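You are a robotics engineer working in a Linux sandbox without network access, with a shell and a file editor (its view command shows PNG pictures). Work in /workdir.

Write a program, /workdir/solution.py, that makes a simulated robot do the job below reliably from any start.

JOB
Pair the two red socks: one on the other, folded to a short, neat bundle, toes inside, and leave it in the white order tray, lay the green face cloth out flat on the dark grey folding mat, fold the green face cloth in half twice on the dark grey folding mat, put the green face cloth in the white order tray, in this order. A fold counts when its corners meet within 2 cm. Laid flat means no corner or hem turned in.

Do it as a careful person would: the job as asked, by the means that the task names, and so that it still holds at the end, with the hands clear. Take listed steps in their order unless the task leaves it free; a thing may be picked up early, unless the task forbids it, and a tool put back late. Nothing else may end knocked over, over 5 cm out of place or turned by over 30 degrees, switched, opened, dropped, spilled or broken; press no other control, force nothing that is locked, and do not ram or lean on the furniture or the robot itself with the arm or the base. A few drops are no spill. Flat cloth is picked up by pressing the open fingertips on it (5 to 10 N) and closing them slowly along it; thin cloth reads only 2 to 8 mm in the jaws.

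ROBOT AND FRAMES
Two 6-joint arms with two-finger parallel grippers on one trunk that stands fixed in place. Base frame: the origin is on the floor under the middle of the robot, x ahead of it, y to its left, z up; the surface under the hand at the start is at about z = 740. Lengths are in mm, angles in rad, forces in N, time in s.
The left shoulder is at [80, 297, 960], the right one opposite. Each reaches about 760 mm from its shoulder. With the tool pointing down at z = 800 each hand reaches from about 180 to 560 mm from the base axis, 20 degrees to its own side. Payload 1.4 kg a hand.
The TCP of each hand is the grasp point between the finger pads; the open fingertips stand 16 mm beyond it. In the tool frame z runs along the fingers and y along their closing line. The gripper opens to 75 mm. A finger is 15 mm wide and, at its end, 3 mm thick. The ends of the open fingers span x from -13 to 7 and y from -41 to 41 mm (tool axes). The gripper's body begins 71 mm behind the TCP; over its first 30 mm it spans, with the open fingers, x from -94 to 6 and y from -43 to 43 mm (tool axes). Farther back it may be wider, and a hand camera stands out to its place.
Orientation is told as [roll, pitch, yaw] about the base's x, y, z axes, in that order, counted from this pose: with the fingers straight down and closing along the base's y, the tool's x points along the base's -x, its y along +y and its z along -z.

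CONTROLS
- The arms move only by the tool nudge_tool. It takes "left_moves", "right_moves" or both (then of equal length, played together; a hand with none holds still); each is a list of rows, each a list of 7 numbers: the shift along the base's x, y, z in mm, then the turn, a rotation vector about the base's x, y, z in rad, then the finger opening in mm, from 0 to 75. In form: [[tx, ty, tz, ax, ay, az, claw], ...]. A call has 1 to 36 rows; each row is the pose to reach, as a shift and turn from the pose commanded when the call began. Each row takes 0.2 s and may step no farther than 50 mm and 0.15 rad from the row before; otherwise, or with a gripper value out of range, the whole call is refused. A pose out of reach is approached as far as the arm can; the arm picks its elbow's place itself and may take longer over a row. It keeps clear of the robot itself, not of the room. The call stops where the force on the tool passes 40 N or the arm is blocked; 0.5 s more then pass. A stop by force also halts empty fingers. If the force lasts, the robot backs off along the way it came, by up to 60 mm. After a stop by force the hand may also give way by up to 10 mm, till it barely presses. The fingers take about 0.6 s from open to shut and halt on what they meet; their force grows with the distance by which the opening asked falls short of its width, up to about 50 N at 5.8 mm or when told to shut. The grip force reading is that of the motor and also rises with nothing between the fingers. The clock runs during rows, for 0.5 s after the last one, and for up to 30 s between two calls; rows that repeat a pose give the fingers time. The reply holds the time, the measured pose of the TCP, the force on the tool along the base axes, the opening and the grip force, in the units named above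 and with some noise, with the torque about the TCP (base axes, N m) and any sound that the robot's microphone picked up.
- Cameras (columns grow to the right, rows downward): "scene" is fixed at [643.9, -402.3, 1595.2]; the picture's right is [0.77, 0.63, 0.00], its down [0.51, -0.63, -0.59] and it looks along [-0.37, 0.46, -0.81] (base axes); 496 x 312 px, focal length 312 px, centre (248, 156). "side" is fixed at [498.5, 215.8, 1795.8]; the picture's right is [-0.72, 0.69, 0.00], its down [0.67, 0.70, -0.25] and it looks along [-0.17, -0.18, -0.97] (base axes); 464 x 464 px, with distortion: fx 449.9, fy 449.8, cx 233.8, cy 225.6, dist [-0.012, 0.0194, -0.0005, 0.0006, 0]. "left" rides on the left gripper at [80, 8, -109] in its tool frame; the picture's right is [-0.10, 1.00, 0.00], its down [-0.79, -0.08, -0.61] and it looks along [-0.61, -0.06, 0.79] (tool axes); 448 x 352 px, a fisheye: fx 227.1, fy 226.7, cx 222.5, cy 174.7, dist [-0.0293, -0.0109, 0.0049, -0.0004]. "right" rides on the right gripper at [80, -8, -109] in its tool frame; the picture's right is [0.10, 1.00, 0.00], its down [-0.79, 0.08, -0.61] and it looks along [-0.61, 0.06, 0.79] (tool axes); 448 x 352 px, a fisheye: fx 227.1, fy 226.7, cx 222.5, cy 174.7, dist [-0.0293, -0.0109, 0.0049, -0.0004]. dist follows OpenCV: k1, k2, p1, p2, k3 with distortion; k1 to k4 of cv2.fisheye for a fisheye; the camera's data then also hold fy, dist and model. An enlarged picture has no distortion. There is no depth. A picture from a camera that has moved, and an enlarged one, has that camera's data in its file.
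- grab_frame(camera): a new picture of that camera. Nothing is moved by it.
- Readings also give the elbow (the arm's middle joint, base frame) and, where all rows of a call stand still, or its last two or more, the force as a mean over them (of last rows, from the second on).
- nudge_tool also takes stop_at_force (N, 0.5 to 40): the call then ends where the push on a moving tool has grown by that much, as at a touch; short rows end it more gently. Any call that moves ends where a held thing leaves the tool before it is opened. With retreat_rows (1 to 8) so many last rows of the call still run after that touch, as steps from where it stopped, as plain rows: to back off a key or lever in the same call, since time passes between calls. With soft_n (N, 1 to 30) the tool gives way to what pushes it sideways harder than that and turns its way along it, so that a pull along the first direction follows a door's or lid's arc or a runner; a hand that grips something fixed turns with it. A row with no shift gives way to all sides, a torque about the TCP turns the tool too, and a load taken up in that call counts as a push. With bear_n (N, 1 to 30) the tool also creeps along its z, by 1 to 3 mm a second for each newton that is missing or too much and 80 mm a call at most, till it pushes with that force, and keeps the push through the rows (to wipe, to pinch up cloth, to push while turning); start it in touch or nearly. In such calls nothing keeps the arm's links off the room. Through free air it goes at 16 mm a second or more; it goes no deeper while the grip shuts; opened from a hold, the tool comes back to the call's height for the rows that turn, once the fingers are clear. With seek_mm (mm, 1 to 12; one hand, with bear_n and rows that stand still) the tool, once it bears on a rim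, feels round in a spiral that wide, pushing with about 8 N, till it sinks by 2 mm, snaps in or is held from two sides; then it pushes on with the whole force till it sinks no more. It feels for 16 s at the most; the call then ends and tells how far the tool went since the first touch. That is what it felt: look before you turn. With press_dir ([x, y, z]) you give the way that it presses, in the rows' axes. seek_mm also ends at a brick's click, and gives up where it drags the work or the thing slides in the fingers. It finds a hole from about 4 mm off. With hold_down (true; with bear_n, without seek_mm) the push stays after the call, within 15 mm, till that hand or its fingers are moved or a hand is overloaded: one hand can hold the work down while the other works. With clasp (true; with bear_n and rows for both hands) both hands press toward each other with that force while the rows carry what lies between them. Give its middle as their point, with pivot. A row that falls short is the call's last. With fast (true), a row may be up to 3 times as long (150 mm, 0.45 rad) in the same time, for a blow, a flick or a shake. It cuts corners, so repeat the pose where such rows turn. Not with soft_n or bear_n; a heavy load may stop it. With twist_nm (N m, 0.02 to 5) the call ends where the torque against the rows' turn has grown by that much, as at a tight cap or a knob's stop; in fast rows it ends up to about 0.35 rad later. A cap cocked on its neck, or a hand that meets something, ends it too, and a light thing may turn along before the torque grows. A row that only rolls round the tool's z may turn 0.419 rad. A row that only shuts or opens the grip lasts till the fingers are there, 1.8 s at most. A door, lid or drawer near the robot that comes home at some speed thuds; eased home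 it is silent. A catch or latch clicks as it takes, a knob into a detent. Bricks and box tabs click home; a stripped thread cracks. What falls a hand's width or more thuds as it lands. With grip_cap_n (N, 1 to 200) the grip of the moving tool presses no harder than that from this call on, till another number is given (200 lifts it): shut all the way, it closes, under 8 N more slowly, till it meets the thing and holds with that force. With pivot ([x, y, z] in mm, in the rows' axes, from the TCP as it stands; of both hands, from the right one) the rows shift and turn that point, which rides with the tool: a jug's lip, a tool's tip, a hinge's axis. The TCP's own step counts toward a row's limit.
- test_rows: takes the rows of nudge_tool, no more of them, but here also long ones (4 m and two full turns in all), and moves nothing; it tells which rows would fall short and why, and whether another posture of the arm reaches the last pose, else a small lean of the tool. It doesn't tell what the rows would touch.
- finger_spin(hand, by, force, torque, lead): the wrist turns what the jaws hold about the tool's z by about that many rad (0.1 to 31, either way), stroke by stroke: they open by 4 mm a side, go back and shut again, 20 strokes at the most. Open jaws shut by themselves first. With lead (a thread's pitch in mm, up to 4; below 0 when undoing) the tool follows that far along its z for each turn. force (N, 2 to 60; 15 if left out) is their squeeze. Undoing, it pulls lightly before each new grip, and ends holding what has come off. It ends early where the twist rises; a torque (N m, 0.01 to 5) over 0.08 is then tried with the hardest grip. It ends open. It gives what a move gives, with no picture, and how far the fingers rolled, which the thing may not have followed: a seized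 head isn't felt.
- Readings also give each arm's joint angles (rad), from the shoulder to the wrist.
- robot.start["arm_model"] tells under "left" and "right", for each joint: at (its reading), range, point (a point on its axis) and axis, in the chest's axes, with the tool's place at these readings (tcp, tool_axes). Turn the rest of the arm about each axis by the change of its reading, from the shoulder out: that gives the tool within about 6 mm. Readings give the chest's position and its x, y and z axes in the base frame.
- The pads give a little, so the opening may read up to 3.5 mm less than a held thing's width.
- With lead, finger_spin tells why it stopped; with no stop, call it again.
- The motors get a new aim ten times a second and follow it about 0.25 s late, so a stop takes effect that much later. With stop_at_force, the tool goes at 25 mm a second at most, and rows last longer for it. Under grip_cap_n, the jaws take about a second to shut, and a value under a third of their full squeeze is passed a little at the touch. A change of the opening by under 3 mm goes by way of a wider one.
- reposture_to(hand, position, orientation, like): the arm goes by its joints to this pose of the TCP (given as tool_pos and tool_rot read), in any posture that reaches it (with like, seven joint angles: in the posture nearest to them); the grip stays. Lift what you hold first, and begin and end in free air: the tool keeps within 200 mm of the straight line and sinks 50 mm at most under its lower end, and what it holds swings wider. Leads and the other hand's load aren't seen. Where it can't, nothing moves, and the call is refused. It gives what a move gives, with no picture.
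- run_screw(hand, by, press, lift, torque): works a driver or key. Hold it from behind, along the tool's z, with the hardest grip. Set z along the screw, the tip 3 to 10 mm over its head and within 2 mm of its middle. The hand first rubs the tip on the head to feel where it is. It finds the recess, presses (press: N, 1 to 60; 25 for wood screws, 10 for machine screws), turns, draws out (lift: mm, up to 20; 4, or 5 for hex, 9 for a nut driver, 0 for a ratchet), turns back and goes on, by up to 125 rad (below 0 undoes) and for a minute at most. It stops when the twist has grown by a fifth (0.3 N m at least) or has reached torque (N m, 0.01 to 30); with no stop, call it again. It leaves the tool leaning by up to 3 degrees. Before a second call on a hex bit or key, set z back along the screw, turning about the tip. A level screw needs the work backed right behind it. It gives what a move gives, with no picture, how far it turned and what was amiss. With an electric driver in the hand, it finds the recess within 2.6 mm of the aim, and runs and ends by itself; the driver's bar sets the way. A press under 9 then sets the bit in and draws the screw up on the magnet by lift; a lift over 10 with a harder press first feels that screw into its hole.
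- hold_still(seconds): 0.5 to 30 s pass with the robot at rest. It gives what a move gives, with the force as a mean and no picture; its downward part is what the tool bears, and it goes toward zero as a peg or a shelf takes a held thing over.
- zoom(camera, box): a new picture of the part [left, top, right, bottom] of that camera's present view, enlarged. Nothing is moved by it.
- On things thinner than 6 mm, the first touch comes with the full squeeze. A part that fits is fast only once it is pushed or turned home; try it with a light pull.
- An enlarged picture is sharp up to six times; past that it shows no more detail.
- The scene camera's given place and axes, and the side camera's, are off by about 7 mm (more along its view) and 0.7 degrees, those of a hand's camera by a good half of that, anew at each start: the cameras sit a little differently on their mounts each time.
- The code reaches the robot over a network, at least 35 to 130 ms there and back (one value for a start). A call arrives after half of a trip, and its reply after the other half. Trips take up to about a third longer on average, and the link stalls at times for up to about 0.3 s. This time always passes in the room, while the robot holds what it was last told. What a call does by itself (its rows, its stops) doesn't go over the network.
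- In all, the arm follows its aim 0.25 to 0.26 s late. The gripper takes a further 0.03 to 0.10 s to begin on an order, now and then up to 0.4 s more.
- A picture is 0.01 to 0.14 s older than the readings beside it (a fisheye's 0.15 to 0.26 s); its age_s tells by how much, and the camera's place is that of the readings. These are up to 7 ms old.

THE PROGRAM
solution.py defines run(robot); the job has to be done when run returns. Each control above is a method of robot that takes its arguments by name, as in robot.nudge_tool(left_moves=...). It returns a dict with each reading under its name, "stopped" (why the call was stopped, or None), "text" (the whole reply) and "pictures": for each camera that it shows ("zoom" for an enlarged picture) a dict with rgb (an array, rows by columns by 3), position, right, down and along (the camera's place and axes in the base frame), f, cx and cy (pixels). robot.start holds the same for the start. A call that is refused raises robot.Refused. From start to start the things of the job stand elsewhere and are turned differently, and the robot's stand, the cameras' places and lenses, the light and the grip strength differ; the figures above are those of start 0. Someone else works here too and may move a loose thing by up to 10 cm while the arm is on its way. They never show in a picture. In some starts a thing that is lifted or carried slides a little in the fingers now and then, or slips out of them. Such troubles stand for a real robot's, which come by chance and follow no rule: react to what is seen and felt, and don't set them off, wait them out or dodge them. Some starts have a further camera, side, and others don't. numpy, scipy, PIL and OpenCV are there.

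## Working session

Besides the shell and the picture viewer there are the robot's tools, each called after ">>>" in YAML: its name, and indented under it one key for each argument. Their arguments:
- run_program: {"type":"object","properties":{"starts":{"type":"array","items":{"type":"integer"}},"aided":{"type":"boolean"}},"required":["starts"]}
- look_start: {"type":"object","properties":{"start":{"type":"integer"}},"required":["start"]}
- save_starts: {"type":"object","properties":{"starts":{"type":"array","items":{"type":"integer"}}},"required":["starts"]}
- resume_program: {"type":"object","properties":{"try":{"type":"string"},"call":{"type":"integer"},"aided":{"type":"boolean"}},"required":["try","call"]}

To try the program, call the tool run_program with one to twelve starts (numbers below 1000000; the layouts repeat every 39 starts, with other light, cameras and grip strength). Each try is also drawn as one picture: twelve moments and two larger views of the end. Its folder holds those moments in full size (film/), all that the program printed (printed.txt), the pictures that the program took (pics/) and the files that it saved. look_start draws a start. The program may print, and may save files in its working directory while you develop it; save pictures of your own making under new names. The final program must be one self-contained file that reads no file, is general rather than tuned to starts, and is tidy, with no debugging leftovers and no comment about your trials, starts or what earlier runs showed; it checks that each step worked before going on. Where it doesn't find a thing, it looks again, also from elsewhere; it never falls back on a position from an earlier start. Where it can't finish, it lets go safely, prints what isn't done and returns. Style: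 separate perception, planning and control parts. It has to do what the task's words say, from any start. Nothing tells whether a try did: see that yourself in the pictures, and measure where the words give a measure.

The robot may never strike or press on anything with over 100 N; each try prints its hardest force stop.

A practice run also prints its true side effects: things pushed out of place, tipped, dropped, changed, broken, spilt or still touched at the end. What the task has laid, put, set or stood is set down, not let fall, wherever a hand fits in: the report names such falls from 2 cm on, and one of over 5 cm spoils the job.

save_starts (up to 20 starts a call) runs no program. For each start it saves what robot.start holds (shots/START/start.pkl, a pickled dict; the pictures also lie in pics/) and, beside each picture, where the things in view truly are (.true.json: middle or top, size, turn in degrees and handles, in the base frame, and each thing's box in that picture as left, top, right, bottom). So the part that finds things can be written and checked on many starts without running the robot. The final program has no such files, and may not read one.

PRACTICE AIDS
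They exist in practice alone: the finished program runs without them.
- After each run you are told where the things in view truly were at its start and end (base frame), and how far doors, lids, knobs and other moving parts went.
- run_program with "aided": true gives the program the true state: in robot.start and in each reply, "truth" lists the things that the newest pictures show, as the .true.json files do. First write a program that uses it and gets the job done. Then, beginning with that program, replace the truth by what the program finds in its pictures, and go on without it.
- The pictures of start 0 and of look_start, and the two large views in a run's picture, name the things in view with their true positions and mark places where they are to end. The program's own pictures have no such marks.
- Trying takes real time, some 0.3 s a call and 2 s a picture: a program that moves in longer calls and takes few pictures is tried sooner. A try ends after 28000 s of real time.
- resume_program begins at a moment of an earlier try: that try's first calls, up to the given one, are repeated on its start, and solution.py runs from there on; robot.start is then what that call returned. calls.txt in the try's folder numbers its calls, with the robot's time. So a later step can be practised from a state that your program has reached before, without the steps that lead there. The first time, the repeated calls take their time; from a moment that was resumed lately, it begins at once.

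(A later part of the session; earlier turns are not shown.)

```bash
cd /workdir && ls && wc -l src/*.py
```

```text
dev
pics
runs
shots
solution.py
src
start0
  287 src/p0_head.py
  249 src/p1_calib.py
   73 src/p2_socks.py
  121 src/p3_cloth.py
  126 src/p3_eyes.py
  445 src/p4_plan.py
  259 src/p5_control.py
  342 src/p6_job.py
 1902 total
```

```bash
cd /workdir && cat src/p4_plan.py
```

```text
# ======================================================================================
# Planning: where the hands can go
# ======================================================================================

YAWS = np.radians(np.arange(-180, 180, 5.0))
LEANS = np.arange(-0.49, 0.71, 0.07)

WORK_AREA = Grid((220, -380), (620, 450), 20.0)
CAMERA = np.array([80.0, 0.0, -109.0])      # in the tool frame
CLEAR_VIEW = 0.235                          # the middle of what a hand's camera sees past the fingers, off their line

Grip = namedtuple("Grip", "p yaw lean tilt")    # a pose of the fingertips
Wish = namedtuple("Wish", "p yaws tilt span")   # a point for one finger, a cost for each yaw, the way to the other finger
Plan = namedtuple("Plan", "cost first last")    # each hand's Grip for taking and for setting down
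NO_PLAN = Plan(np.inf, None, None)


def cheapest(plans):
    return min(plans, key=lambda plan: plan.cost, default=NO_PLAN)


def tip_pose(grip):
    return Pose(np.asarray(grip.p, float), turn(grip.tilt) @ tool_axes(grip.yaw, grip.lean))


def less_tilted(grip, share):
    """The tool's axes with a share of the grip's tilt."""
    return tip_pose(grip._replace(tilt=share * grip.tilt)).R


def tilted(way, angle):
    """The turn that tips the top of a hand toward the way."""
    return level(left_of(way)) * angle


def skews(way):
    """For each yaw, the angle from the way to the closing line."""
    return wrap(YAWS + np.pi / 2 - heading(way), np.pi)


def closing_along(way, weight, most=np.pi):
    """A cost for each yaw that favours a closing line along the way."""
    return np.where(np.abs(skews(way)) < most, weight * skews(way) ** 2, np.inf)


class Space:
    """Finds poses that the arms reach, clear of the robot, of each other, of the bench and of the tray."""

    def __init__(self, chains):
        self.chains = chains
        self.tray = None
        self.caution = 8.0      # the least room between a finger and the tray

    def _off_robot(self, balls):
        """Distance from the beam that carries the arms and from the shoulders on it."""
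        x, y, z = np.moveaxis(balls[..., :10, :], -1, 0)
        beam = length(np.maximum(np.stack([x - 168, np.abs(y) - 470, z - 935], -1), 0))
        shoulder = length(np.stack([x - 60, np.abs(y) - 300, z - 960], -1)) - 80
        return (np.minimum(beam, shoulder) - Kinematics.RADII[:10]).min(-1)

    def _off_bench(self, balls):
        balls, radii = balls[..., 1:9, :], Kinematics.RADII[1:9]
        floor = MAT_Z + TRAY_HEIGHT * (self.tray.margin(balls) > -radii - 10)
        return (balls[..., 2] - radii - floor).min(-1)

    def _off_tray(self, tip, span):
        """Distance of the open fingers' lower parts from the tray's wall."""
        outer = np.sign(tip.R[..., :2, 1] @ span)[..., None, None]
        below_rim = MAT_Z + TRAY_HEIGHT + 3 - tip.p[2]
        sides = np.array([[x, y, -up] for up in (0, below_rim) for x in (-10 - up / 4, 10) for y in (-4, length(span) + 4)])
        sides = np.where([False, True, False], outer * sides, sides)
        inside = self.tray.margin(tip.p + sides @ np.swapaxes(tip.R, -1, -2))
        return np.maximum(inside.min(-1) - TRAY_WALL, -inside.max(-1))

    def eased(self, hand, tool):
        """The pose itself or, where the arm cannot take it, one close by."""
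        chain = self.chains[hand]
        inward = unit((chain.base - tool.p) * [1, 1, 0])
        roll = chain.solve(tool)[2]
        tool = Pose(tool.p, tool.R @ turn(UP * (np.clip(roll, 0.1 - chain.most_roll, chain.most_roll - 0.1) - roll)))
        tilts = turn(np.multiply.outer(sorted(np.arange(-25, 65) * 0.02, key=abs), np.cross(UP, inward))) @ tool.R
        points = tool.p + (tool.R - tilts) @ TIP
        for pull in range(0, 200, 5):
            _, slack, roll = chain.solve(Pose(points + pull * inward, tilts), as_read=True)
            fits = (slack > 0.07) & (np.abs(roll) < chain.most_roll - 0.02)
            if fits.any():
                tool = Pose(points[fits.argmax()] + pull * inward, tilts[fits.argmax()])
                break
        for _ in range(20):
            lack = -self._off_robot(chain.balls(tool))
            if lack < 1:
                break
            tool = Pose(tool.p + [lack, 0, 0], tool.R)
        return tool

    def costs(self, hand, wish):
        """The cost of meeting the wish, for each yaw and lean; infinite where it cannot be done."""
        chain, (point, R) = self.chains[hand], tip_pose(Grip(wish.p, *np.meshgrid(YAWS, LEANS, indexing="ij"), wish.tilt))
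        tool = tool_at(Pose(point, R))
        outward = unit((tool.p - chain.base) * [1, 1, 0])
        strays = (25 * UP, -8 * UP, level(wish.span) / 2 + 6 * outward - 14 * UP)
        slack = np.min([chain.solve(Pose(tool.p + stray, R))[1] for stray in strays], axis=0)
        slack = np.minimum(slack, chain.most_roll - 0.15 - np.abs(chain.solve(tool)[2]))
        balls = chain.balls(tool)
        room = np.min([self._off_robot(balls), self._off_bench(balls) - 14,
                       self._off_tray(Pose(point, R), wish.span) - self.caution], axis=0)
        cost = (LEANS - 0.1) ** 2 + 0.3 * np.exp(-np.maximum(slack, 0) / 0.12) + 0.3 * np.exp(-np.maximum(room, 0) / 12)
        return np.where((slack > 0.1) & (room > 0), cost + wish.yaws[:, None], np.inf)

    def hold(self, wishes):
        """The best Grips that meet each hand's wish, and their cost."""
        options = {}
        for hand, wish in wishes.items():
            cost = self.costs(hand, wish)
            best = np.argsort(cost, axis=None)[:120 if len(wishes) > 1 else 1]
            yaws, leans = np.unravel_index(best, cost.shape)
            options[hand] = (cost[yaws, leans], Grip(wish.p, YAWS[yaws], LEANS[leans], wish.tilt))
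        total = next(iter(options.values()))[0]
        if len(wishes) > 1:
            left, right = (self.chains[hand].balls(tool_at(tip_pose(options[hand][1]))) for hand in wishes)
            apart = np.array([(length(one[:, None, None] - right) - Kinematics.RADII[:, None, None]
                               - Kinematics.RADII).min((0, 2)) for one in left])
            total = np.add.outer(*(cost for cost, _ in options.values()))
            total = np.where(apart > 0, total + 0.6 * np.exp(-np.maximum(apart, 0) / 15), np.inf)
        chosen = np.unravel_index(total.argmin(), total.shape)
        return {hand: grip._replace(yaw=grip.yaw[k], lean=grip.lean[k])
                for (hand, (_, grip)), k in zip(options.items(), chosen)}, total.min()

    def carry(self, picks, places, ends, stiffness=3.0):
        """A Plan for taking something as the picks wish and setting it down as the places do.

        For each hand and each yaw of taking, ends holds the yaw of setting down that wrings the thing least.
        """
        wrung = {hand: stiffness * (YAWS - end[:, None]) ** 2 for hand, end in ends.items()}
        later = {hand: (self.costs(hand, wish).min(1) + wrung[hand]).min(1) for hand, wish in places.items()}
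        first, cost = self.hold({hand: wish._replace(yaws=wish.yaws + later[hand]) for hand, wish in picks.items()})
        if np.isinf(cost):
            return NO_PLAN
        last, more = self.hold({hand: wish._replace(yaws=wish.yaws + wrung[hand][YAWS == first[hand].yaw][0])
                                for hand, wish in places.items()})
        return Plan(cost + more, first, last)

    def parking(self, hand, lens):
        """The pose of an idle hand: beside the work or, where it would hide that from the camera, high above it."""
        beside = Pose(np.array([260, 500 * SIDE[hand], 940]), tool_axes(0.0))
        rays = unit(at_height(WORK_AREA.xy, MAT_Z) - lens)[..., None, :]
        hidden = (length(np.cross(rays, self.chains[hand].balls(tool_at(beside)) - lens)) < Kinematics.RADII).any(-1)
        return beside if hidden.mean() < 0.03 else Pose(np.array([330, 400 * SIDE[hand], 1230]), tool_axes(0.0, 1.3))

    def lookout(self, outline):
        """The hand, and the pose of its fingertips, whose camera shows the outline best from above."""
        yaws, tilts = np.meshgrid(YAWS, np.arange(0, 0.9, 0.05))
        middle = at_height(Rect.around(outline).centre, MAT_Z)
        distance = np.maximum(260, 2.9 * (np.abs(direction(yaws) @ (outline - middle[:2]).T).max(-1) + 22))
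        lens = CAMERA + np.multiply.outer(distance, [-np.sin(CLEAR_VIEW), 0, np.cos(CLEAR_VIEW)])
        hand = HANDS[int(middle[1] < 0)]
        chain = self.chains[hand]
        R = turn(np.multiply.outer(tilts, np.cross(unit((middle - chain.base) * [1, 1, 0]), UP)))
        R = R @ tool_axes(yaws, -CLEAR_VIEW)
        tool = Pose(middle - (R @ lens[..., None])[..., 0], R)
        _, slack, roll = chain.solve(tool)
        fits = (slack > 0.12) & (np.abs(roll) < chain.most_roll - 0.25) & (self._off_robot(chain.balls(tool)) > 20)
        cost = tilts + distance / 500 + 0.03 * np.abs(yaws) + 10 * ~fits
        k = np.unravel_index(cost.argmin(), cost.shape)
        return hand, Pose(tool.p[k] + R[k] @ TIP, R[k])


# ======================================================================================
# Planning: taking fabric by an edge
# ======================================================================================

# A point on a fabric's edge, the way that leads off the fabric there, and the share of its tilt that a hand takes it with.
Edge = namedtuple("Edge", "p out tilt", defaults=(1.0,))

# One finger stands depth inside the edge and the other margin outside it, the hand tipped outward by tilt and
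# turned by skew at most; closing, they move inward by lead. With all the layers in them, the jaws read at least thick.
# The edge is carried over an arch that is sag lower than the fabric allows, and let go at height, tipped by back.
Style = namedtuple("Style", "depth margin tilt sag height back thick lead skew", defaults=(THINNEST, 8.0, 0.6))
LAYING = Style(24, 9, 0.08, 0, 755, 0.4)
FIRST_FOLD = Style(24, 9, 0.1, 12, 756, 0.3, skew=0.2)
SECOND_FOLD = Style(22, 12, 0.15, 20, 762, 0.55, 2.9)
PACKET = Style(30, 12, 0.25, 0, 760, 0.45, 4.2, 3)
SOCK = Style(20, 9, 0.1, 0, 760, 0.3)
TOE_FOLD = Style(30, 12, 0.15, 8, 768, 0.3, 2.4)
CUFF_FOLD = Style(32, 12, 0.15, 4, 780, 0.4, 2.4)
BUNDLE = Style(40, 14, 0.17, 0, 764, 0.3, 4.2)

EdgePlan = namedtuple("EdgePlan", "cost first last style edges goals")


def dearer(plan, by):
    return plan._replace(cost=plan.cost + by)


def plan_edges(space, style, edges, goals, twist=None, stiffness=3.0):
    """How each hand takes its edge and brings it to its goal, where it is tipped less if it must be.

    The fabric is turned by twist on the way or, with no twist given, folded over, which mirrors the grip.
    """
    if twist is None:
        ends = {hand: YAWS + wrap(heading(goals[hand].out) - heading(edge.out), np.pi) - 2 * skews(edge.out)
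                for hand, edge in edges.items()}
    else:
        ends = dict.fromkeys(edges, YAWS + twist)
    picks = {hand: Wish(at_height(p - style.depth * out, MAT_Z), closing_along(out, 2.0, style.skew),
                        tilted(out, share * style.tilt), (style.depth + style.margin) * out)
             for hand, (p, out, share) in edges.items()}
    best = NO_PLAN
    for less in (0, 0.5, 1):
        if best.cost > 2 * less:
            back = (1 - less) * style.back
            places = {hand: Wish(at_height(p - style.depth * out, style.height), closing_along(out, 0.5),
                                 tilted(out, back), 22 * out) for hand, (p, out, _) in goals.items()}
            plan = EdgePlan(*space.carry(picks, places, ends, stiffness), style._replace(back=back), edges, goals)
            best = cheapest([best, dearer(plan, 2 * less)])
    return best


def plan_one_hand(space, style, edge, goal, twist=None, stiffness=3.0):
    """The best way for either hand to bring the edge to the goal."""
    return cheapest(plan_edges(space, style, {hand: edge}, {hand: goal}, twist, stiffness) for hand in HANDS)


def arch(first, last, top, count=8):
    """Poses along a pointed arch from one grip to another."""
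    poses = []
    for angle in np.linspace(0, np.pi, count + 1)[1:]:
        share = (1 - np.cos(angle)) / 2
        rise = top * (np.sin(angle) + 1 - abs(np.cos(angle))) / 2
        p, *attitude = (a + share * (b - a) for a, b in zip(first, last))
        poses.append(tip_pose(Grip(p + rise * UP, *attitude)))
    return poses


# ======================================================================================
# Planning: the socks
# ======================================================================================

def toe_edge(sock, angle=0.0):
    """The edge at the toe, or so far round the toe's curve toward the sole."""
    ahead = -sock.at(0)[1]
    out = turned(ahead, angle * np.sign(left_of(ahead) @ sock.bulge))
    return Edge(sock.toe + (out - ahead) * sock.width / 2, out)


def cuff_edge(sock, sideways=False):
    """The edge at the cuff's end, or close to it on the side away from the heel."""
    way = sock.at(sock.size)[1]
    out = -left_of(way) * np.sign(left_of(way) @ sock.bulge)
    return Edge(sock.cuff - 24 * way + out * sock.width / 2, out) if sideways else Edge(sock.cuff, way)


def plan_stack(space, socks):
    """Both hands take one sock at its ends and lay it on the other. Returns the plan and the lower sock."""
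    best = (NO_PLAN, None)
    for angle, sideways, (upper, lower) in product((0, 0.35, 0.7, -0.7, -1.57), (False, True), permutations(socks)):
        twist = wrap(heading(lower.cuff - lower.toe) - heading(upper.cuff - upper.toe))
        hands = HANDS if lower.toe[1] > lower.cuff[1] else HANDS[::-1]
        edges, goals = ({hand: (toe_edge(sock, angle), cuff_edge(sock, sideways))[hands.index(hand)] for hand in HANDS}
                        for sock in (upper, lower))
        awkward = 2 * abs(angle) + sideways + abs(lower.heel[0] - 450) / 60
        awkward += max(0, space.tray.margin(lower.points).max() + 35) / 10
        if awkward < best[0].cost and abs(twist) < 1.6 and goals["left"].p[1] - goals["right"].p[1] > 100:
            plan = dearer(plan_edges(space, SOCK, edges, goals, twist), awkward)
            best = (plan, lower) if plan.cost < best[0].cost else best
    return best


def plan_toe_fold(space, pair):
    """The toes are laid just past the heels."""
    crease, onward = (pair.at(pair.size - share * SOCK_LENGTH)[0] for share in (0.68, 0.36))
    way = unit(onward - crease)
    return plan_one_hand(space, TOE_FOLD, toe_edge(pair), Edge(crease + (length(pair.toe - crease) - 10) * way, way))


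def plan_cuff_fold(space, pair):
    """The cuffs are laid over the toes, right up to the first fold."""
    way = unit(pair.toe - pair.at(0.45 * pair.size)[0])
    return cheapest(dearer(plan_one_hand(space, style, cuff_edge(pair), Edge(pair.toe + 8 * way, way)), cramped)
                    for cramped, style in ((0, CUFF_FOLD), (0.4, CUFF_FOLD._replace(margin=6, tilt=0.03))))


def plan_spread(space, sight, sock, others, mat, chance):
    """One hand takes a sock by an end, or else by any edge, and lays it out across a free part of the mat."""
    way = direction(chance.uniform(-np.pi, np.pi))
    plans = []
    for edge, side, doubt in ((toe_edge(sock), -1, 0.2), (cuff_edge(sock), 1, 0), (Edge(sight.rim(way), way), 1, 3)):
        doubt += chance.normal(0, 0.3)
        for x in range(-120, 121, 60):
            lane = np.linspace(mat.centre + [x, 130 * side], mat.centre + [x, -150 * side], 8)
            crowded = max(0, 100 - cKDTree(others).query(lane)[0].min()) if len(others) else 0
            goal = Edge(lane[0], unit(lane[0] - lane[-1]))
            plan = plan_one_hand(space, SOCK, edge, goal, wrap(heading(goal.out) - heading(edge.out)))
            plans.append(dearer(plan, doubt + crowded / 10 + abs(lane[0, 0] - 430) / 300))
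    return cheapest(plans)


def plan_bundle(space, bundle, side):
    """A hand takes all layers of the bundle on the given side and lays it as far back in the tray as it reaches."""
    tray, best = space.tray, NO_PLAN
    for back, angle in product(range(95, -61, -15), (0, 0.6, -0.6)):
        out, awkward = turned(side, angle), (95 - back) / 30 + 3 * abs(angle)
        edge = Edge(bundle.rim(out), out)
        for way in (-tray.axes[0], -tray.axes[1], tray.axes[1]):
            if awkward < best.cost:
                goal = Edge(tray.centre + back * tray.axes[0] + length(edge.p - bundle.centre) * way, way)
                plan = plan_edges(space, BUNDLE, {"left": edge}, {"left": goal}, wrap(heading(way) - heading(out)))
                best = cheapest([best, dearer(plan, awkward + 0.2 * (1 - way @ out))])
    return best


# ======================================================================================
# Planning: the face cloth
# ======================================================================================

# The inner layer of the second fold takes the shorter way round, and so comes out longer than the outer one.
# The first fold makes up for that: it lays the upper hem this far toward the side that stays where it is.
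INNER_LEAD = 7.0


def hem_at(corner, out):
    """The point close to a corner on that one of its two hems which faces most the given way."""
    normal, along = max(permutations([turned(-corner.inward, sign * np.pi / 4) for sign in (-1, 1)]),
                        key=lambda hems: hems[0] @ out)
    return Edge(corner.p - 16 * along, normal)


def plan_draw(space, heap, goal, leading, chance):
    """One hand takes the heap by a corner, best by one that lies the leading way, or else by any edge."""
    options = [(2 + chance.random(), Edge(heap.rim(way), way)) for way in direction(chance.uniform(0, 7) + np.arange(6))]
    for corner, sign in product(find_corners(heap.outline), (-1, 1)):
        cost = chance.normal(0, 0.1) - 0.3 * corner.score - (corner.p - heap.centre) @ leading / 28000
        options.append((cost, hem_at(corner, sign * left_of(corner.inward))))
    best = NO_PLAN
    for cost, edge in sorted(options, key=lambda option: option[0]):
        if cost < best.cost:
            plan = plan_one_hand(space, LAYING, edge, goal, wrap(heading(goal.out) - heading(edge.out)), 0.1)
            best = cheapest([best, plan._replace(cost=cost + 0.5 * plan.cost)])
    return best


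def plan_drag(space, heap, place, chance):
    """The heap is drawn across the middle of its place."""
    way = unit(place.centre - heap.centre)
    return plan_draw(space, heap, Edge(place.centre + 115 * way, way), place.centre - heap.centre, chance)


def plan_shake_out(space, heap, place, chance):
    """The heap is hung up, so that it falls open, and laid down toward the robot."""
    return plan_draw(space, heap, Edge(place.centre - 150 * place.axes[0], -place.axes[0]), np.zeros(2), chance)


def plan_lift(space, heap, place, chance):
    """Two grips, best at neighbouring corners, by which the cloth is hung up and laid on its place."""
    pairs = []
    for left, right in permutations(find_corners(heap.outline), 2):
        line = left.p - right.p
        span, aside = length(line) / CLOTH_SIDE, (heap.outline - left.p) @ left_of(unit(line))
        if 0.63 < span < 1.08 and line[1] > 60:
            cost = min(aside.max(), -aside.min()) / 60 - left.score - right.score - 0.7 * span
            cost += 0.2 * (np.pi / 2 - heading(line)) ** 2 + max(0, 130 - line[1]) / 60 + chance.normal(0, 0.07)
            pairs.append((cost, left, right, -left_of(unit(line)) * np.sign(aside.max() + aside.min())))
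    goals = {hand: Edge(place.centre + [-CLOTH_SIDE / 2 - 4, 123 * SIDE[hand]] @ place.axes, -place.axes[0])
             for hand in HANDS}
    best = NO_PLAN
    for cost, left, right, out in sorted(pairs, key=lambda pair: pair[0])[:8]:
        if cost < best.cost:
            plan = plan_edges(space, LAYING, {"left": hem_at(left, out), "right": hem_at(right, out)}, goals,
                              np.pi / 2 - heading(left.p - right.p), 0.4)
            best = cheapest([best, plan._replace(cost=cost + 0.3 * plan.cost)])
    return best


def side_facing(corners, way):
    """The edge in the middle of that side of a figure which faces most the given way."""
    sides = zip(corners, np.roll(corners, -1, 0))
    return max((Edge((a + b) / 2, left_of(unit(a - b))) for a, b in sides), key=lambda edge: edge.out @ way)


def plan_second_fold(space, corners, spine):
    """One hand takes the short side of the folded cloth on which the spine is to be, and lays it on the other."""
    taken, other = side_facing(corners, spine).p, side_facing(corners, -spine).p
    out = unit(taken - other)
    return plan_one_hand(space, SECOND_FOLD, Edge(taken, out), Edge(other + INNER_LEAD / 2 * out, -out))


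def corner_edge(corner, out, aside, angle):
    """The edge close to a corner on the hem that faces out; with an angle, it is taken across the corner."""
    return Edge(corner - (16 - 20 * angle) * aside, np.cos(angle) * out + np.sin(angle) * aside)


def plan_first_fold(space, corners, spine):
    """Both hands lay the far hem on the near one. They take it as squarely as they can reach it."""
    near_right, far_right, far_left, near_left = corners
    out = unit(far_left + far_right - near_left - near_right)
    edges, goals, extra = {}, {}, 0
    for hand, far, near in (("left", far_left, near_left), ("right", far_right, near_right)):
        best, aside = (np.inf, 0, None, None), SIDE[hand] * left_of(out)
        for awkward, angle, tilt, inset in ((0, 0, 1, 0), (0.06, 0.2, 1, 0), (0.18, 0.35, 1, 0), (0.45, 0.5, 1, 0),
                                            (0.6, 0.35, 0.4, 0), (0.9, 0.5, 0.4, 0), (1, 0, 1, 18), (1.3, 0.6, 0, 0)):
            if awkward + 0.1 < best[0]:
                edge = corner_edge(far - inset * aside, out, aside, angle)._replace(tilt=tilt)
                goal = corner_edge(near - inset * aside - INNER_LEAD * spine, -out, aside, angle)
                cost = awkward + plan_edges(space, FIRST_FOLD, {hand: edge}, {hand: goal}).cost
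                best = (cost, awkward, edge, goal) if cost < best[0] else best
        if np.isinf(best[0]):
            return NO_PLAN
        extra, edges[hand], goals[hand] = extra + best[1], *best[2:]
    return dearer(plan_edges(space, FIRST_FOLD, edges, goals), extra)


def plan_folds(space, corners):
    """The plan of the first fold, with the cost of both, and the side on which the second one's spine is to be."""
    half = np.array([corners[0], corners[:2].mean(0), corners[2:].mean(0), corners[3]])
    left = unit(corners[3] - corners[0])
    later, spine = min(((plan_second_fold(space, half, way).cost, way) for way in (left, -left)), key=lambda o: o[0])
    return dearer(plan_first_fold(space, corners, spine), later) if np.isfinite(later) else NO_PLAN, spine


def cloth_place(space, mat):
    """The square on the mat, clear of the tray, where the cloth is folded most easily, and what that costs."""
    def badness(square):
        rim = np.concatenate([np.linspace(a, b, 12) for a, b in zip(square.corners, np.roll(square.corners, 1, 0))])
        return (max(0, 4 - mat.margin(rim).min()) / 8 + max(0, 36 + space.tray.margin(rim).max()) / 8
                + abs(square.x - 420) / 150 + abs(square.y - mat.y) / 60)

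    squares = (Rect(*(mat.centre + shift), mat.yaw, CLOTH_SIDE, CLOTH_SIDE)
               for shift in product(range(-76, 61, 6), range(-96, 25, 8)))
    squares = sorted(squares, key=badness)
    least, best = badness(squares[0]) + 7, (squares[0], np.inf)
    for square in squares[:140]:
        if badness(square) + 0.8 < least:
            cost = plan_folds(space, square._replace(long=CLOTH_SIDE + 8, wide=CLOTH_SIDE + 8).corners)[0].cost
            if badness(square) + cost < least:
                least, best = badness(square) + cost, (square, cost)
    return best


def plan_packet(space, corners, spine):
    """A hand takes the folded cloth by its last crease, the spine, and lays it in the near end of the tray."""
    tray, edge = space.tray, side_facing(corners, spine)
    goal = Edge(tray.centre + [30 - tray.long / 2, 0] @ tray.axes, -tray.axes[0])
    return plan_one_hand(space, PACKET, edge, goal, wrap(heading(goal.out) - heading(edge.out)), 1.0)
```

```bash
cd /workdir && cat src/p5_control.py
```

```text
# ======================================================================================
# Control
# ======================================================================================

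STIFFNESS = np.array([70.0, 70.0, 70.0, 30.0, 30.0, 10.0]) * 1000      # of the joints, N mm / rad

Way = namedtuple("Way", "p R gap", defaults=(None, None, None))


def between(a, b, share):
    return Pose(a.p + share * (b.p - a.p), turn(share * turn_vector(b.R @ a.R.T)) @ a.R)


def rows_needed(a, b, step, twist):
    return max(length(b.p - a.p) / step, length(turn_vector(b.R @ a.R.T)) / twist, 0.1)


class Arm:
    """One arm: its readings, its commanded pose, and both as true poses of the fingertips."""

    def __init__(self, hand, start):
        self.hand = hand
        self.chain = Kinematics(start["arm_model"][hand], np.array(start["chest position"]))
        self.calibration = None
        self.update(start)
        self.command, self.gap, self.sunk = self.read, 75.0, np.zeros(6)

    def update(self, reply):
        rotation = Rotation.from_euler("xyz", reply[self.hand + "_tool_rot"]).as_matrix()
        self.read = Pose(np.array(reply[self.hand + "_tool_pos"]), rotation @ tool_axes(0))
        self.jacobian = self.chain.jacobian(self.read)
        self.opening, self.push = reply[self.hand + "_finger_gap"], reply[self.hand + "_contact_force"][2]

    def _true_tip(self, tool):
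        if self.calibration:
            tool = self.calibration.true_tool(self.hand, tool, self.chain.jacobian(tool))
        return Pose(tool.p + tool.R @ TIP, tool.R)

    @property
    def tip(self):
        """Where the fingertips are."""
        return self._true_tip(self.read)

    @property
    def aim(self):
        """Where the fingertips are told to be."""
        return self._true_tip(self.command)

    def command_for(self, tip):
        command = tool = tool_at(tip)
        for _ in range(2 if self.calibration else 0):
            shift, twist = self.calibration.tool_error(self.hand, self.chain.jacobian(command))
            command = Pose(tool.p - shift, twist.T @ tool.R)
        return command

    def give(self, force):
        """The shift and turn by which the command must lead the tool to push straight down so hard."""
        push = -force * UP
        return self.jacobian @ (self.jacobian.T @ np.r_[push, np.cross(self.read.R @ TIP, push)] / STIFFNESS)


class Body:
    """Moves the hands and takes pictures, all in the calibrated frame."""

    def __init__(self, robot):
        self.robot = robot
        self.arms = {hand: Arm(hand, robot.start) for hand in HANDS}
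        self.space = Space({hand: arm.chain for hand, arm in self.arms.items()})
        self.plain = {name: View(picture) for name, picture in robot.start["pictures"].items()}
        self.fixed = sorted(self.plain.keys() - HANDS, key=lambda name: self.plain[name].axes[2, 2])   # steepest first
        self.parks = {hand: self.space.parking(hand, self.plain[self.fixed[0]].position) for hand in HANDS}
        self.calibration = None

    def use(self, calibration):
        self.calibration = calibration
        for hand, arm in self.arms.items():
            arm.calibration, arm.chain.shift = calibration, calibration.arm_shift(hand)

    def _play(self, rows, **options):
        """Plays rows of (commanded pose, opening) for each hand."""
        for first in range(0, len(next(iter(rows.values()))), 36):
            moves = {}
            for hand in rows:
                start = self.arms[hand].command
                moves[hand + "_moves"] = [np.r_[pose.p - start.p, turn_vector(pose.R @ start.R.T), gap].tolist()
                                          for pose, gap in rows[hand][first:first + 36]]
            try:
                reply = self.robot.nudge_tool(**moves, **options)
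            except self.robot.Refused as refusal:
                raise Setback(refusal) from None
            problem = reply["stopped"] or next((key for key in reply if "out of reach" in key), None)
            for hand, arm in self.arms.items():
                arm.update(reply)
                if hand in rows:
                    arm.command, arm.gap = rows[hand][first:first + 36][-1]
                    if problem:
                        arm.command, arm.sunk = arm.read, np.zeros(6)
            if problem:
                blocked = "force" in problem or "blocked" in problem
                raise (Blocked if blocked else OutOfReach if "reach" in problem else Setback)(problem)

    def move(self, ways, speed=220.0, rest=0):
        """Leads each hand through its list of Ways, in step with the other; what a Way omits is kept."""
        rows = {hand: [(self.arms[hand].command, self.arms[hand].gap)] for hand in ways}
        aims = {hand: self.arms[hand].aim for hand in ways}
        legs = list(zip(*ways.values()))
        for leg, leg_speed in zip(legs, np.broadcast_to(speed, len(legs))):
            spans = {}
            for hand, way in zip(ways, leg):
                aims[hand] = Pose(aims[hand].p if way.p is None else np.asarray(way.p, float),
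                                  aims[hand].R if way.R is None else way.R)
                start, gap = rows[hand][-1]
                goal = self.space.eased(hand, self.arms[hand].command_for(aims[hand]))
                spans[hand] = (start, goal, gap, gap if way.gap is None else way.gap)
            count = int(np.ceil(max(max(rows_needed(a, b, 0.2 * leg_speed, 0.13), abs(to - gap) / leg_speed * 5)
                                    for a, b, gap, to in spans.values())))
            for share in np.arange(1, count + 1) / count:
                poses = {hand: self.space.eased(hand, between(a, b, share)) for hand, (a, b, _, _) in spans.items()}
                pieces = int(np.ceil(max(rows_needed(rows[hand][-1][0], poses[hand], 49, 0.147) for hand in ways)))
                for hand, (_, _, gap, to) in spans.items():
                    last = rows[hand][-1][0]
                    rows[hand] += [(between(last, poses[hand], (k + 1) / pieces), gap + share * (to - gap))
                                   for k in range(pieces)]
        self._play({hand: r[1:] + r[-1:] * rest for hand, r in rows.items()})

    def shift(self, shifts, gap=None, **options):
        self.move({hand: [Way(self.arms[hand].aim.p + shift, None, gap)] for hand, shift in shifts.items()}, **options)

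    def close_in(self, targets, tries=1):
        """Goes on by what the fingertips still lack of the targets, which makes up for the soft joints."""
        for _ in range(tries):
            self.shift({hand: target - self.arms[hand].tip.p for hand, target in targets.items()}, speed=100)
            if all(length((target - self.arms[hand].tip.p)[:2]) < 3 for hand, target in targets.items()):
                return

    def press(self, force, hands, gap=None, rows=2, slides=None, **options):
        """Sets the downward push of the soft arms and leads the fingers to the gap."""
        plan = {}
        for hand in hands:
            arm = self.arms[hand]
            give = arm.give(force) - arm.sunk
            arm.sunk = arm.sunk + give
            plan[arm] = (give + np.r_[slides[hand] if slides else (0, 0), 0, 0, 0, 0], arm.gap if gap is None else gap)
            rows = max(rows, int(np.ceil(length(give[:3]) / 20)))
        self._play({arm.hand: [(Pose(arm.command.p + give[:3] * k / rows + UP * ((rows - k) % 2) * 1.5,
                                     turn(give[3:] * k / rows) @ arm.command.R), arm.gap + (to - arm.gap) * k / rows)
                               for k in range(1, rows + 1)] for arm, (give, to) in plan.items()}, **options)

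    def wait(self, seconds):
        reply = self.robot.hold_still(seconds=seconds)
        for arm in self.arms.values():
            arm.update(reply)

    def _in_turn(self, ways, points, far_first):
        """Moves hands that work close to each other one after the other."""
        if len(ways) == 1 or points["left"][1] - points["right"][1] > 200:
            self.move(ways, rest=2)
            return
        for hand in sorted(ways, key=lambda hand: points[hand][0], reverse=far_first):
            self.move({hand: ways[hand]}, rest=2)

    def hover(self, grips, gap, height=75.0):
        """Brings the open hands over their grips."""
        ways = {}
        for hand, grip in grips.items():
            p, tip = self.arms[hand].aim.p, tip_pose(grip)
            ways[hand] = [Way(at_height(p, max(p[2], 850))), Way(at_height(tip.p, 860), tip.R, gap),
                          Way(tip.p + height * UP, tip.R)]
        self._in_turn(ways, {hand: grip.p for hand, grip in grips.items()}, True)

    def touch(self, grips, force=6.0):
        """Presses the open fingertips on the fabric."""
        ends = {hand: grip.p + UP * (np.abs(tip_pose(grip).R[2, :2]) @ [6, self.arms[hand].gap / 2])
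                for hand, grip in grips.items()}
        self.move({hand: [Way(end + 21 * UP, tip_pose(grips[hand]).R)] for hand, end in ends.items()}, rest=1)
        self.close_in(ends)
        if any(self.arms[hand].tip.p[2] > MAT_Z + 30 for hand in grips):
            raise Blocked("the fingers have met something")
        self.press(force, grips)
        too_hard = [hand for hand in grips if self.arms[hand].push > force + 9]
        if too_hard:
            self.shift(dict.fromkeys(too_hard, 3 * UP))

    def pinch(self, slides, force=6.0):
        """Closes the pressed fingertips slowly along the fabric, then firms the grip and eases the push."""
        with suppress(OutOfReach):
            self.press(force, slides, 0, 7, slides, grip_cap_n=200)
        with suppress(OutOfReach):
            self.press(0, slides, grip_cap_n=45)

    def holds(self, hand, thick=THINNEST):
        return self.arms[hand].gap == 0 and self.arms[hand].opening > thick

    def check_hold(self, hands):
        if not all(map(self.holds, hands)):
            raise Setback("the fabric is not in the fingers")

    def park(self, hands=HANDS):
        """Swings the empty hands up and aside, out of the cameras' way; hands that block each other step apart."""
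        for _ in range(5):
            places = {hand: self.arms[hand].aim.p for hand in hands}
            with suppress(Setback):
                self._in_turn({hand: [Way(at_height(p, max(p[2], 850))), Way(*self.parks[hand], 40)]
                               for hand, p in places.items()}, places, False)
                return
            for hand in hands:
                with suppress(Setback):
                    self.shift({hand: np.array([-15, 45 * SIDE[hand], 30])})

    def let_go(self):
        """Sets down on the mat whatever the hands hold, and parks them."""
        holding = [hand for hand in HANDS if self.holds(hand)]
        if len(holding) < len(HANDS):
            empty = [hand for hand in HANDS if hand not in holding]
            with suppress(Setback):
                self.shift(dict.fromkeys(empty, 2 * UP), gap=40)
            self.park(empty)
        for _ in range(3 if holding else 0):
            with suppress(Setback):
                self.move({hand: self._way_down(hand) for hand in holding}, speed=150, rest=1)
                break
        if holding:
            with suppress(Setback):
                self.shift(dict.fromkeys(holding, 2 * UP), gap=45, speed=100)
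            self.park(holding)

    def _way_down(self, hand):
        """The way to the nearest point well on the mat and off the tray; what hangs from the hand trails."""
        mat, p = self.calibration.mat, self.arms[hand].tip.p
        spots = Grid(mat.centre - 130, mat.centre + 130, 10.0).xy.reshape(-1, 2)
        spots = spots[self.space.tray.margin(spots) < -60]
        spot = spots[length(spots - p[:2] + [0.4 * (p[2] - MAT_Z), 0]).argmin()]
        over = max(p[2], 930) if self.space.tray.margin(p) > -20 else p[2]
        return [Way(at_height(p, over)), Way(at_height((p[:2] + spot) / 2, over)), Way(at_height(spot, min(p[2], MAT_Z + 20)))]

    def _true(self, camera, view):
        if not self.calibration:
            return view
        arm = self.arms.get(camera)
        return self.calibration.true_view(camera, view, *((arm.read, arm.jacobian) if arm else ()))

    def raw_picture(self, camera):
        return View(self.robot.grab_frame(camera=camera)["pictures"][camera])

    def picture(self, camera):
        return self._true(camera, self.raw_picture(camera))

    def raw_close_up(self, camera, points, wide=None):
        """An enlarged picture that holds the points; for a hand's camera, its present wide view is needed."""
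        wide = wide or self._true(camera, self.plain[camera])
        pixels, size = wide.pixels(points), np.array(wide.rgb.shape[1::-1])
        low, high = np.clip(pixels.min(0), 0, size - 20), np.clip(pixels.max(0), 20, size)
        box = np.r_[low, np.maximum(high, low + 20)].round().astype(int).tolist()
        return View(self.robot.zoom(camera=camera, box=box)["pictures"]["zoom"])

    def close_up(self, camera, points, wide=None):
        return self._true(camera, self.raw_close_up(camera, points, wide))
```

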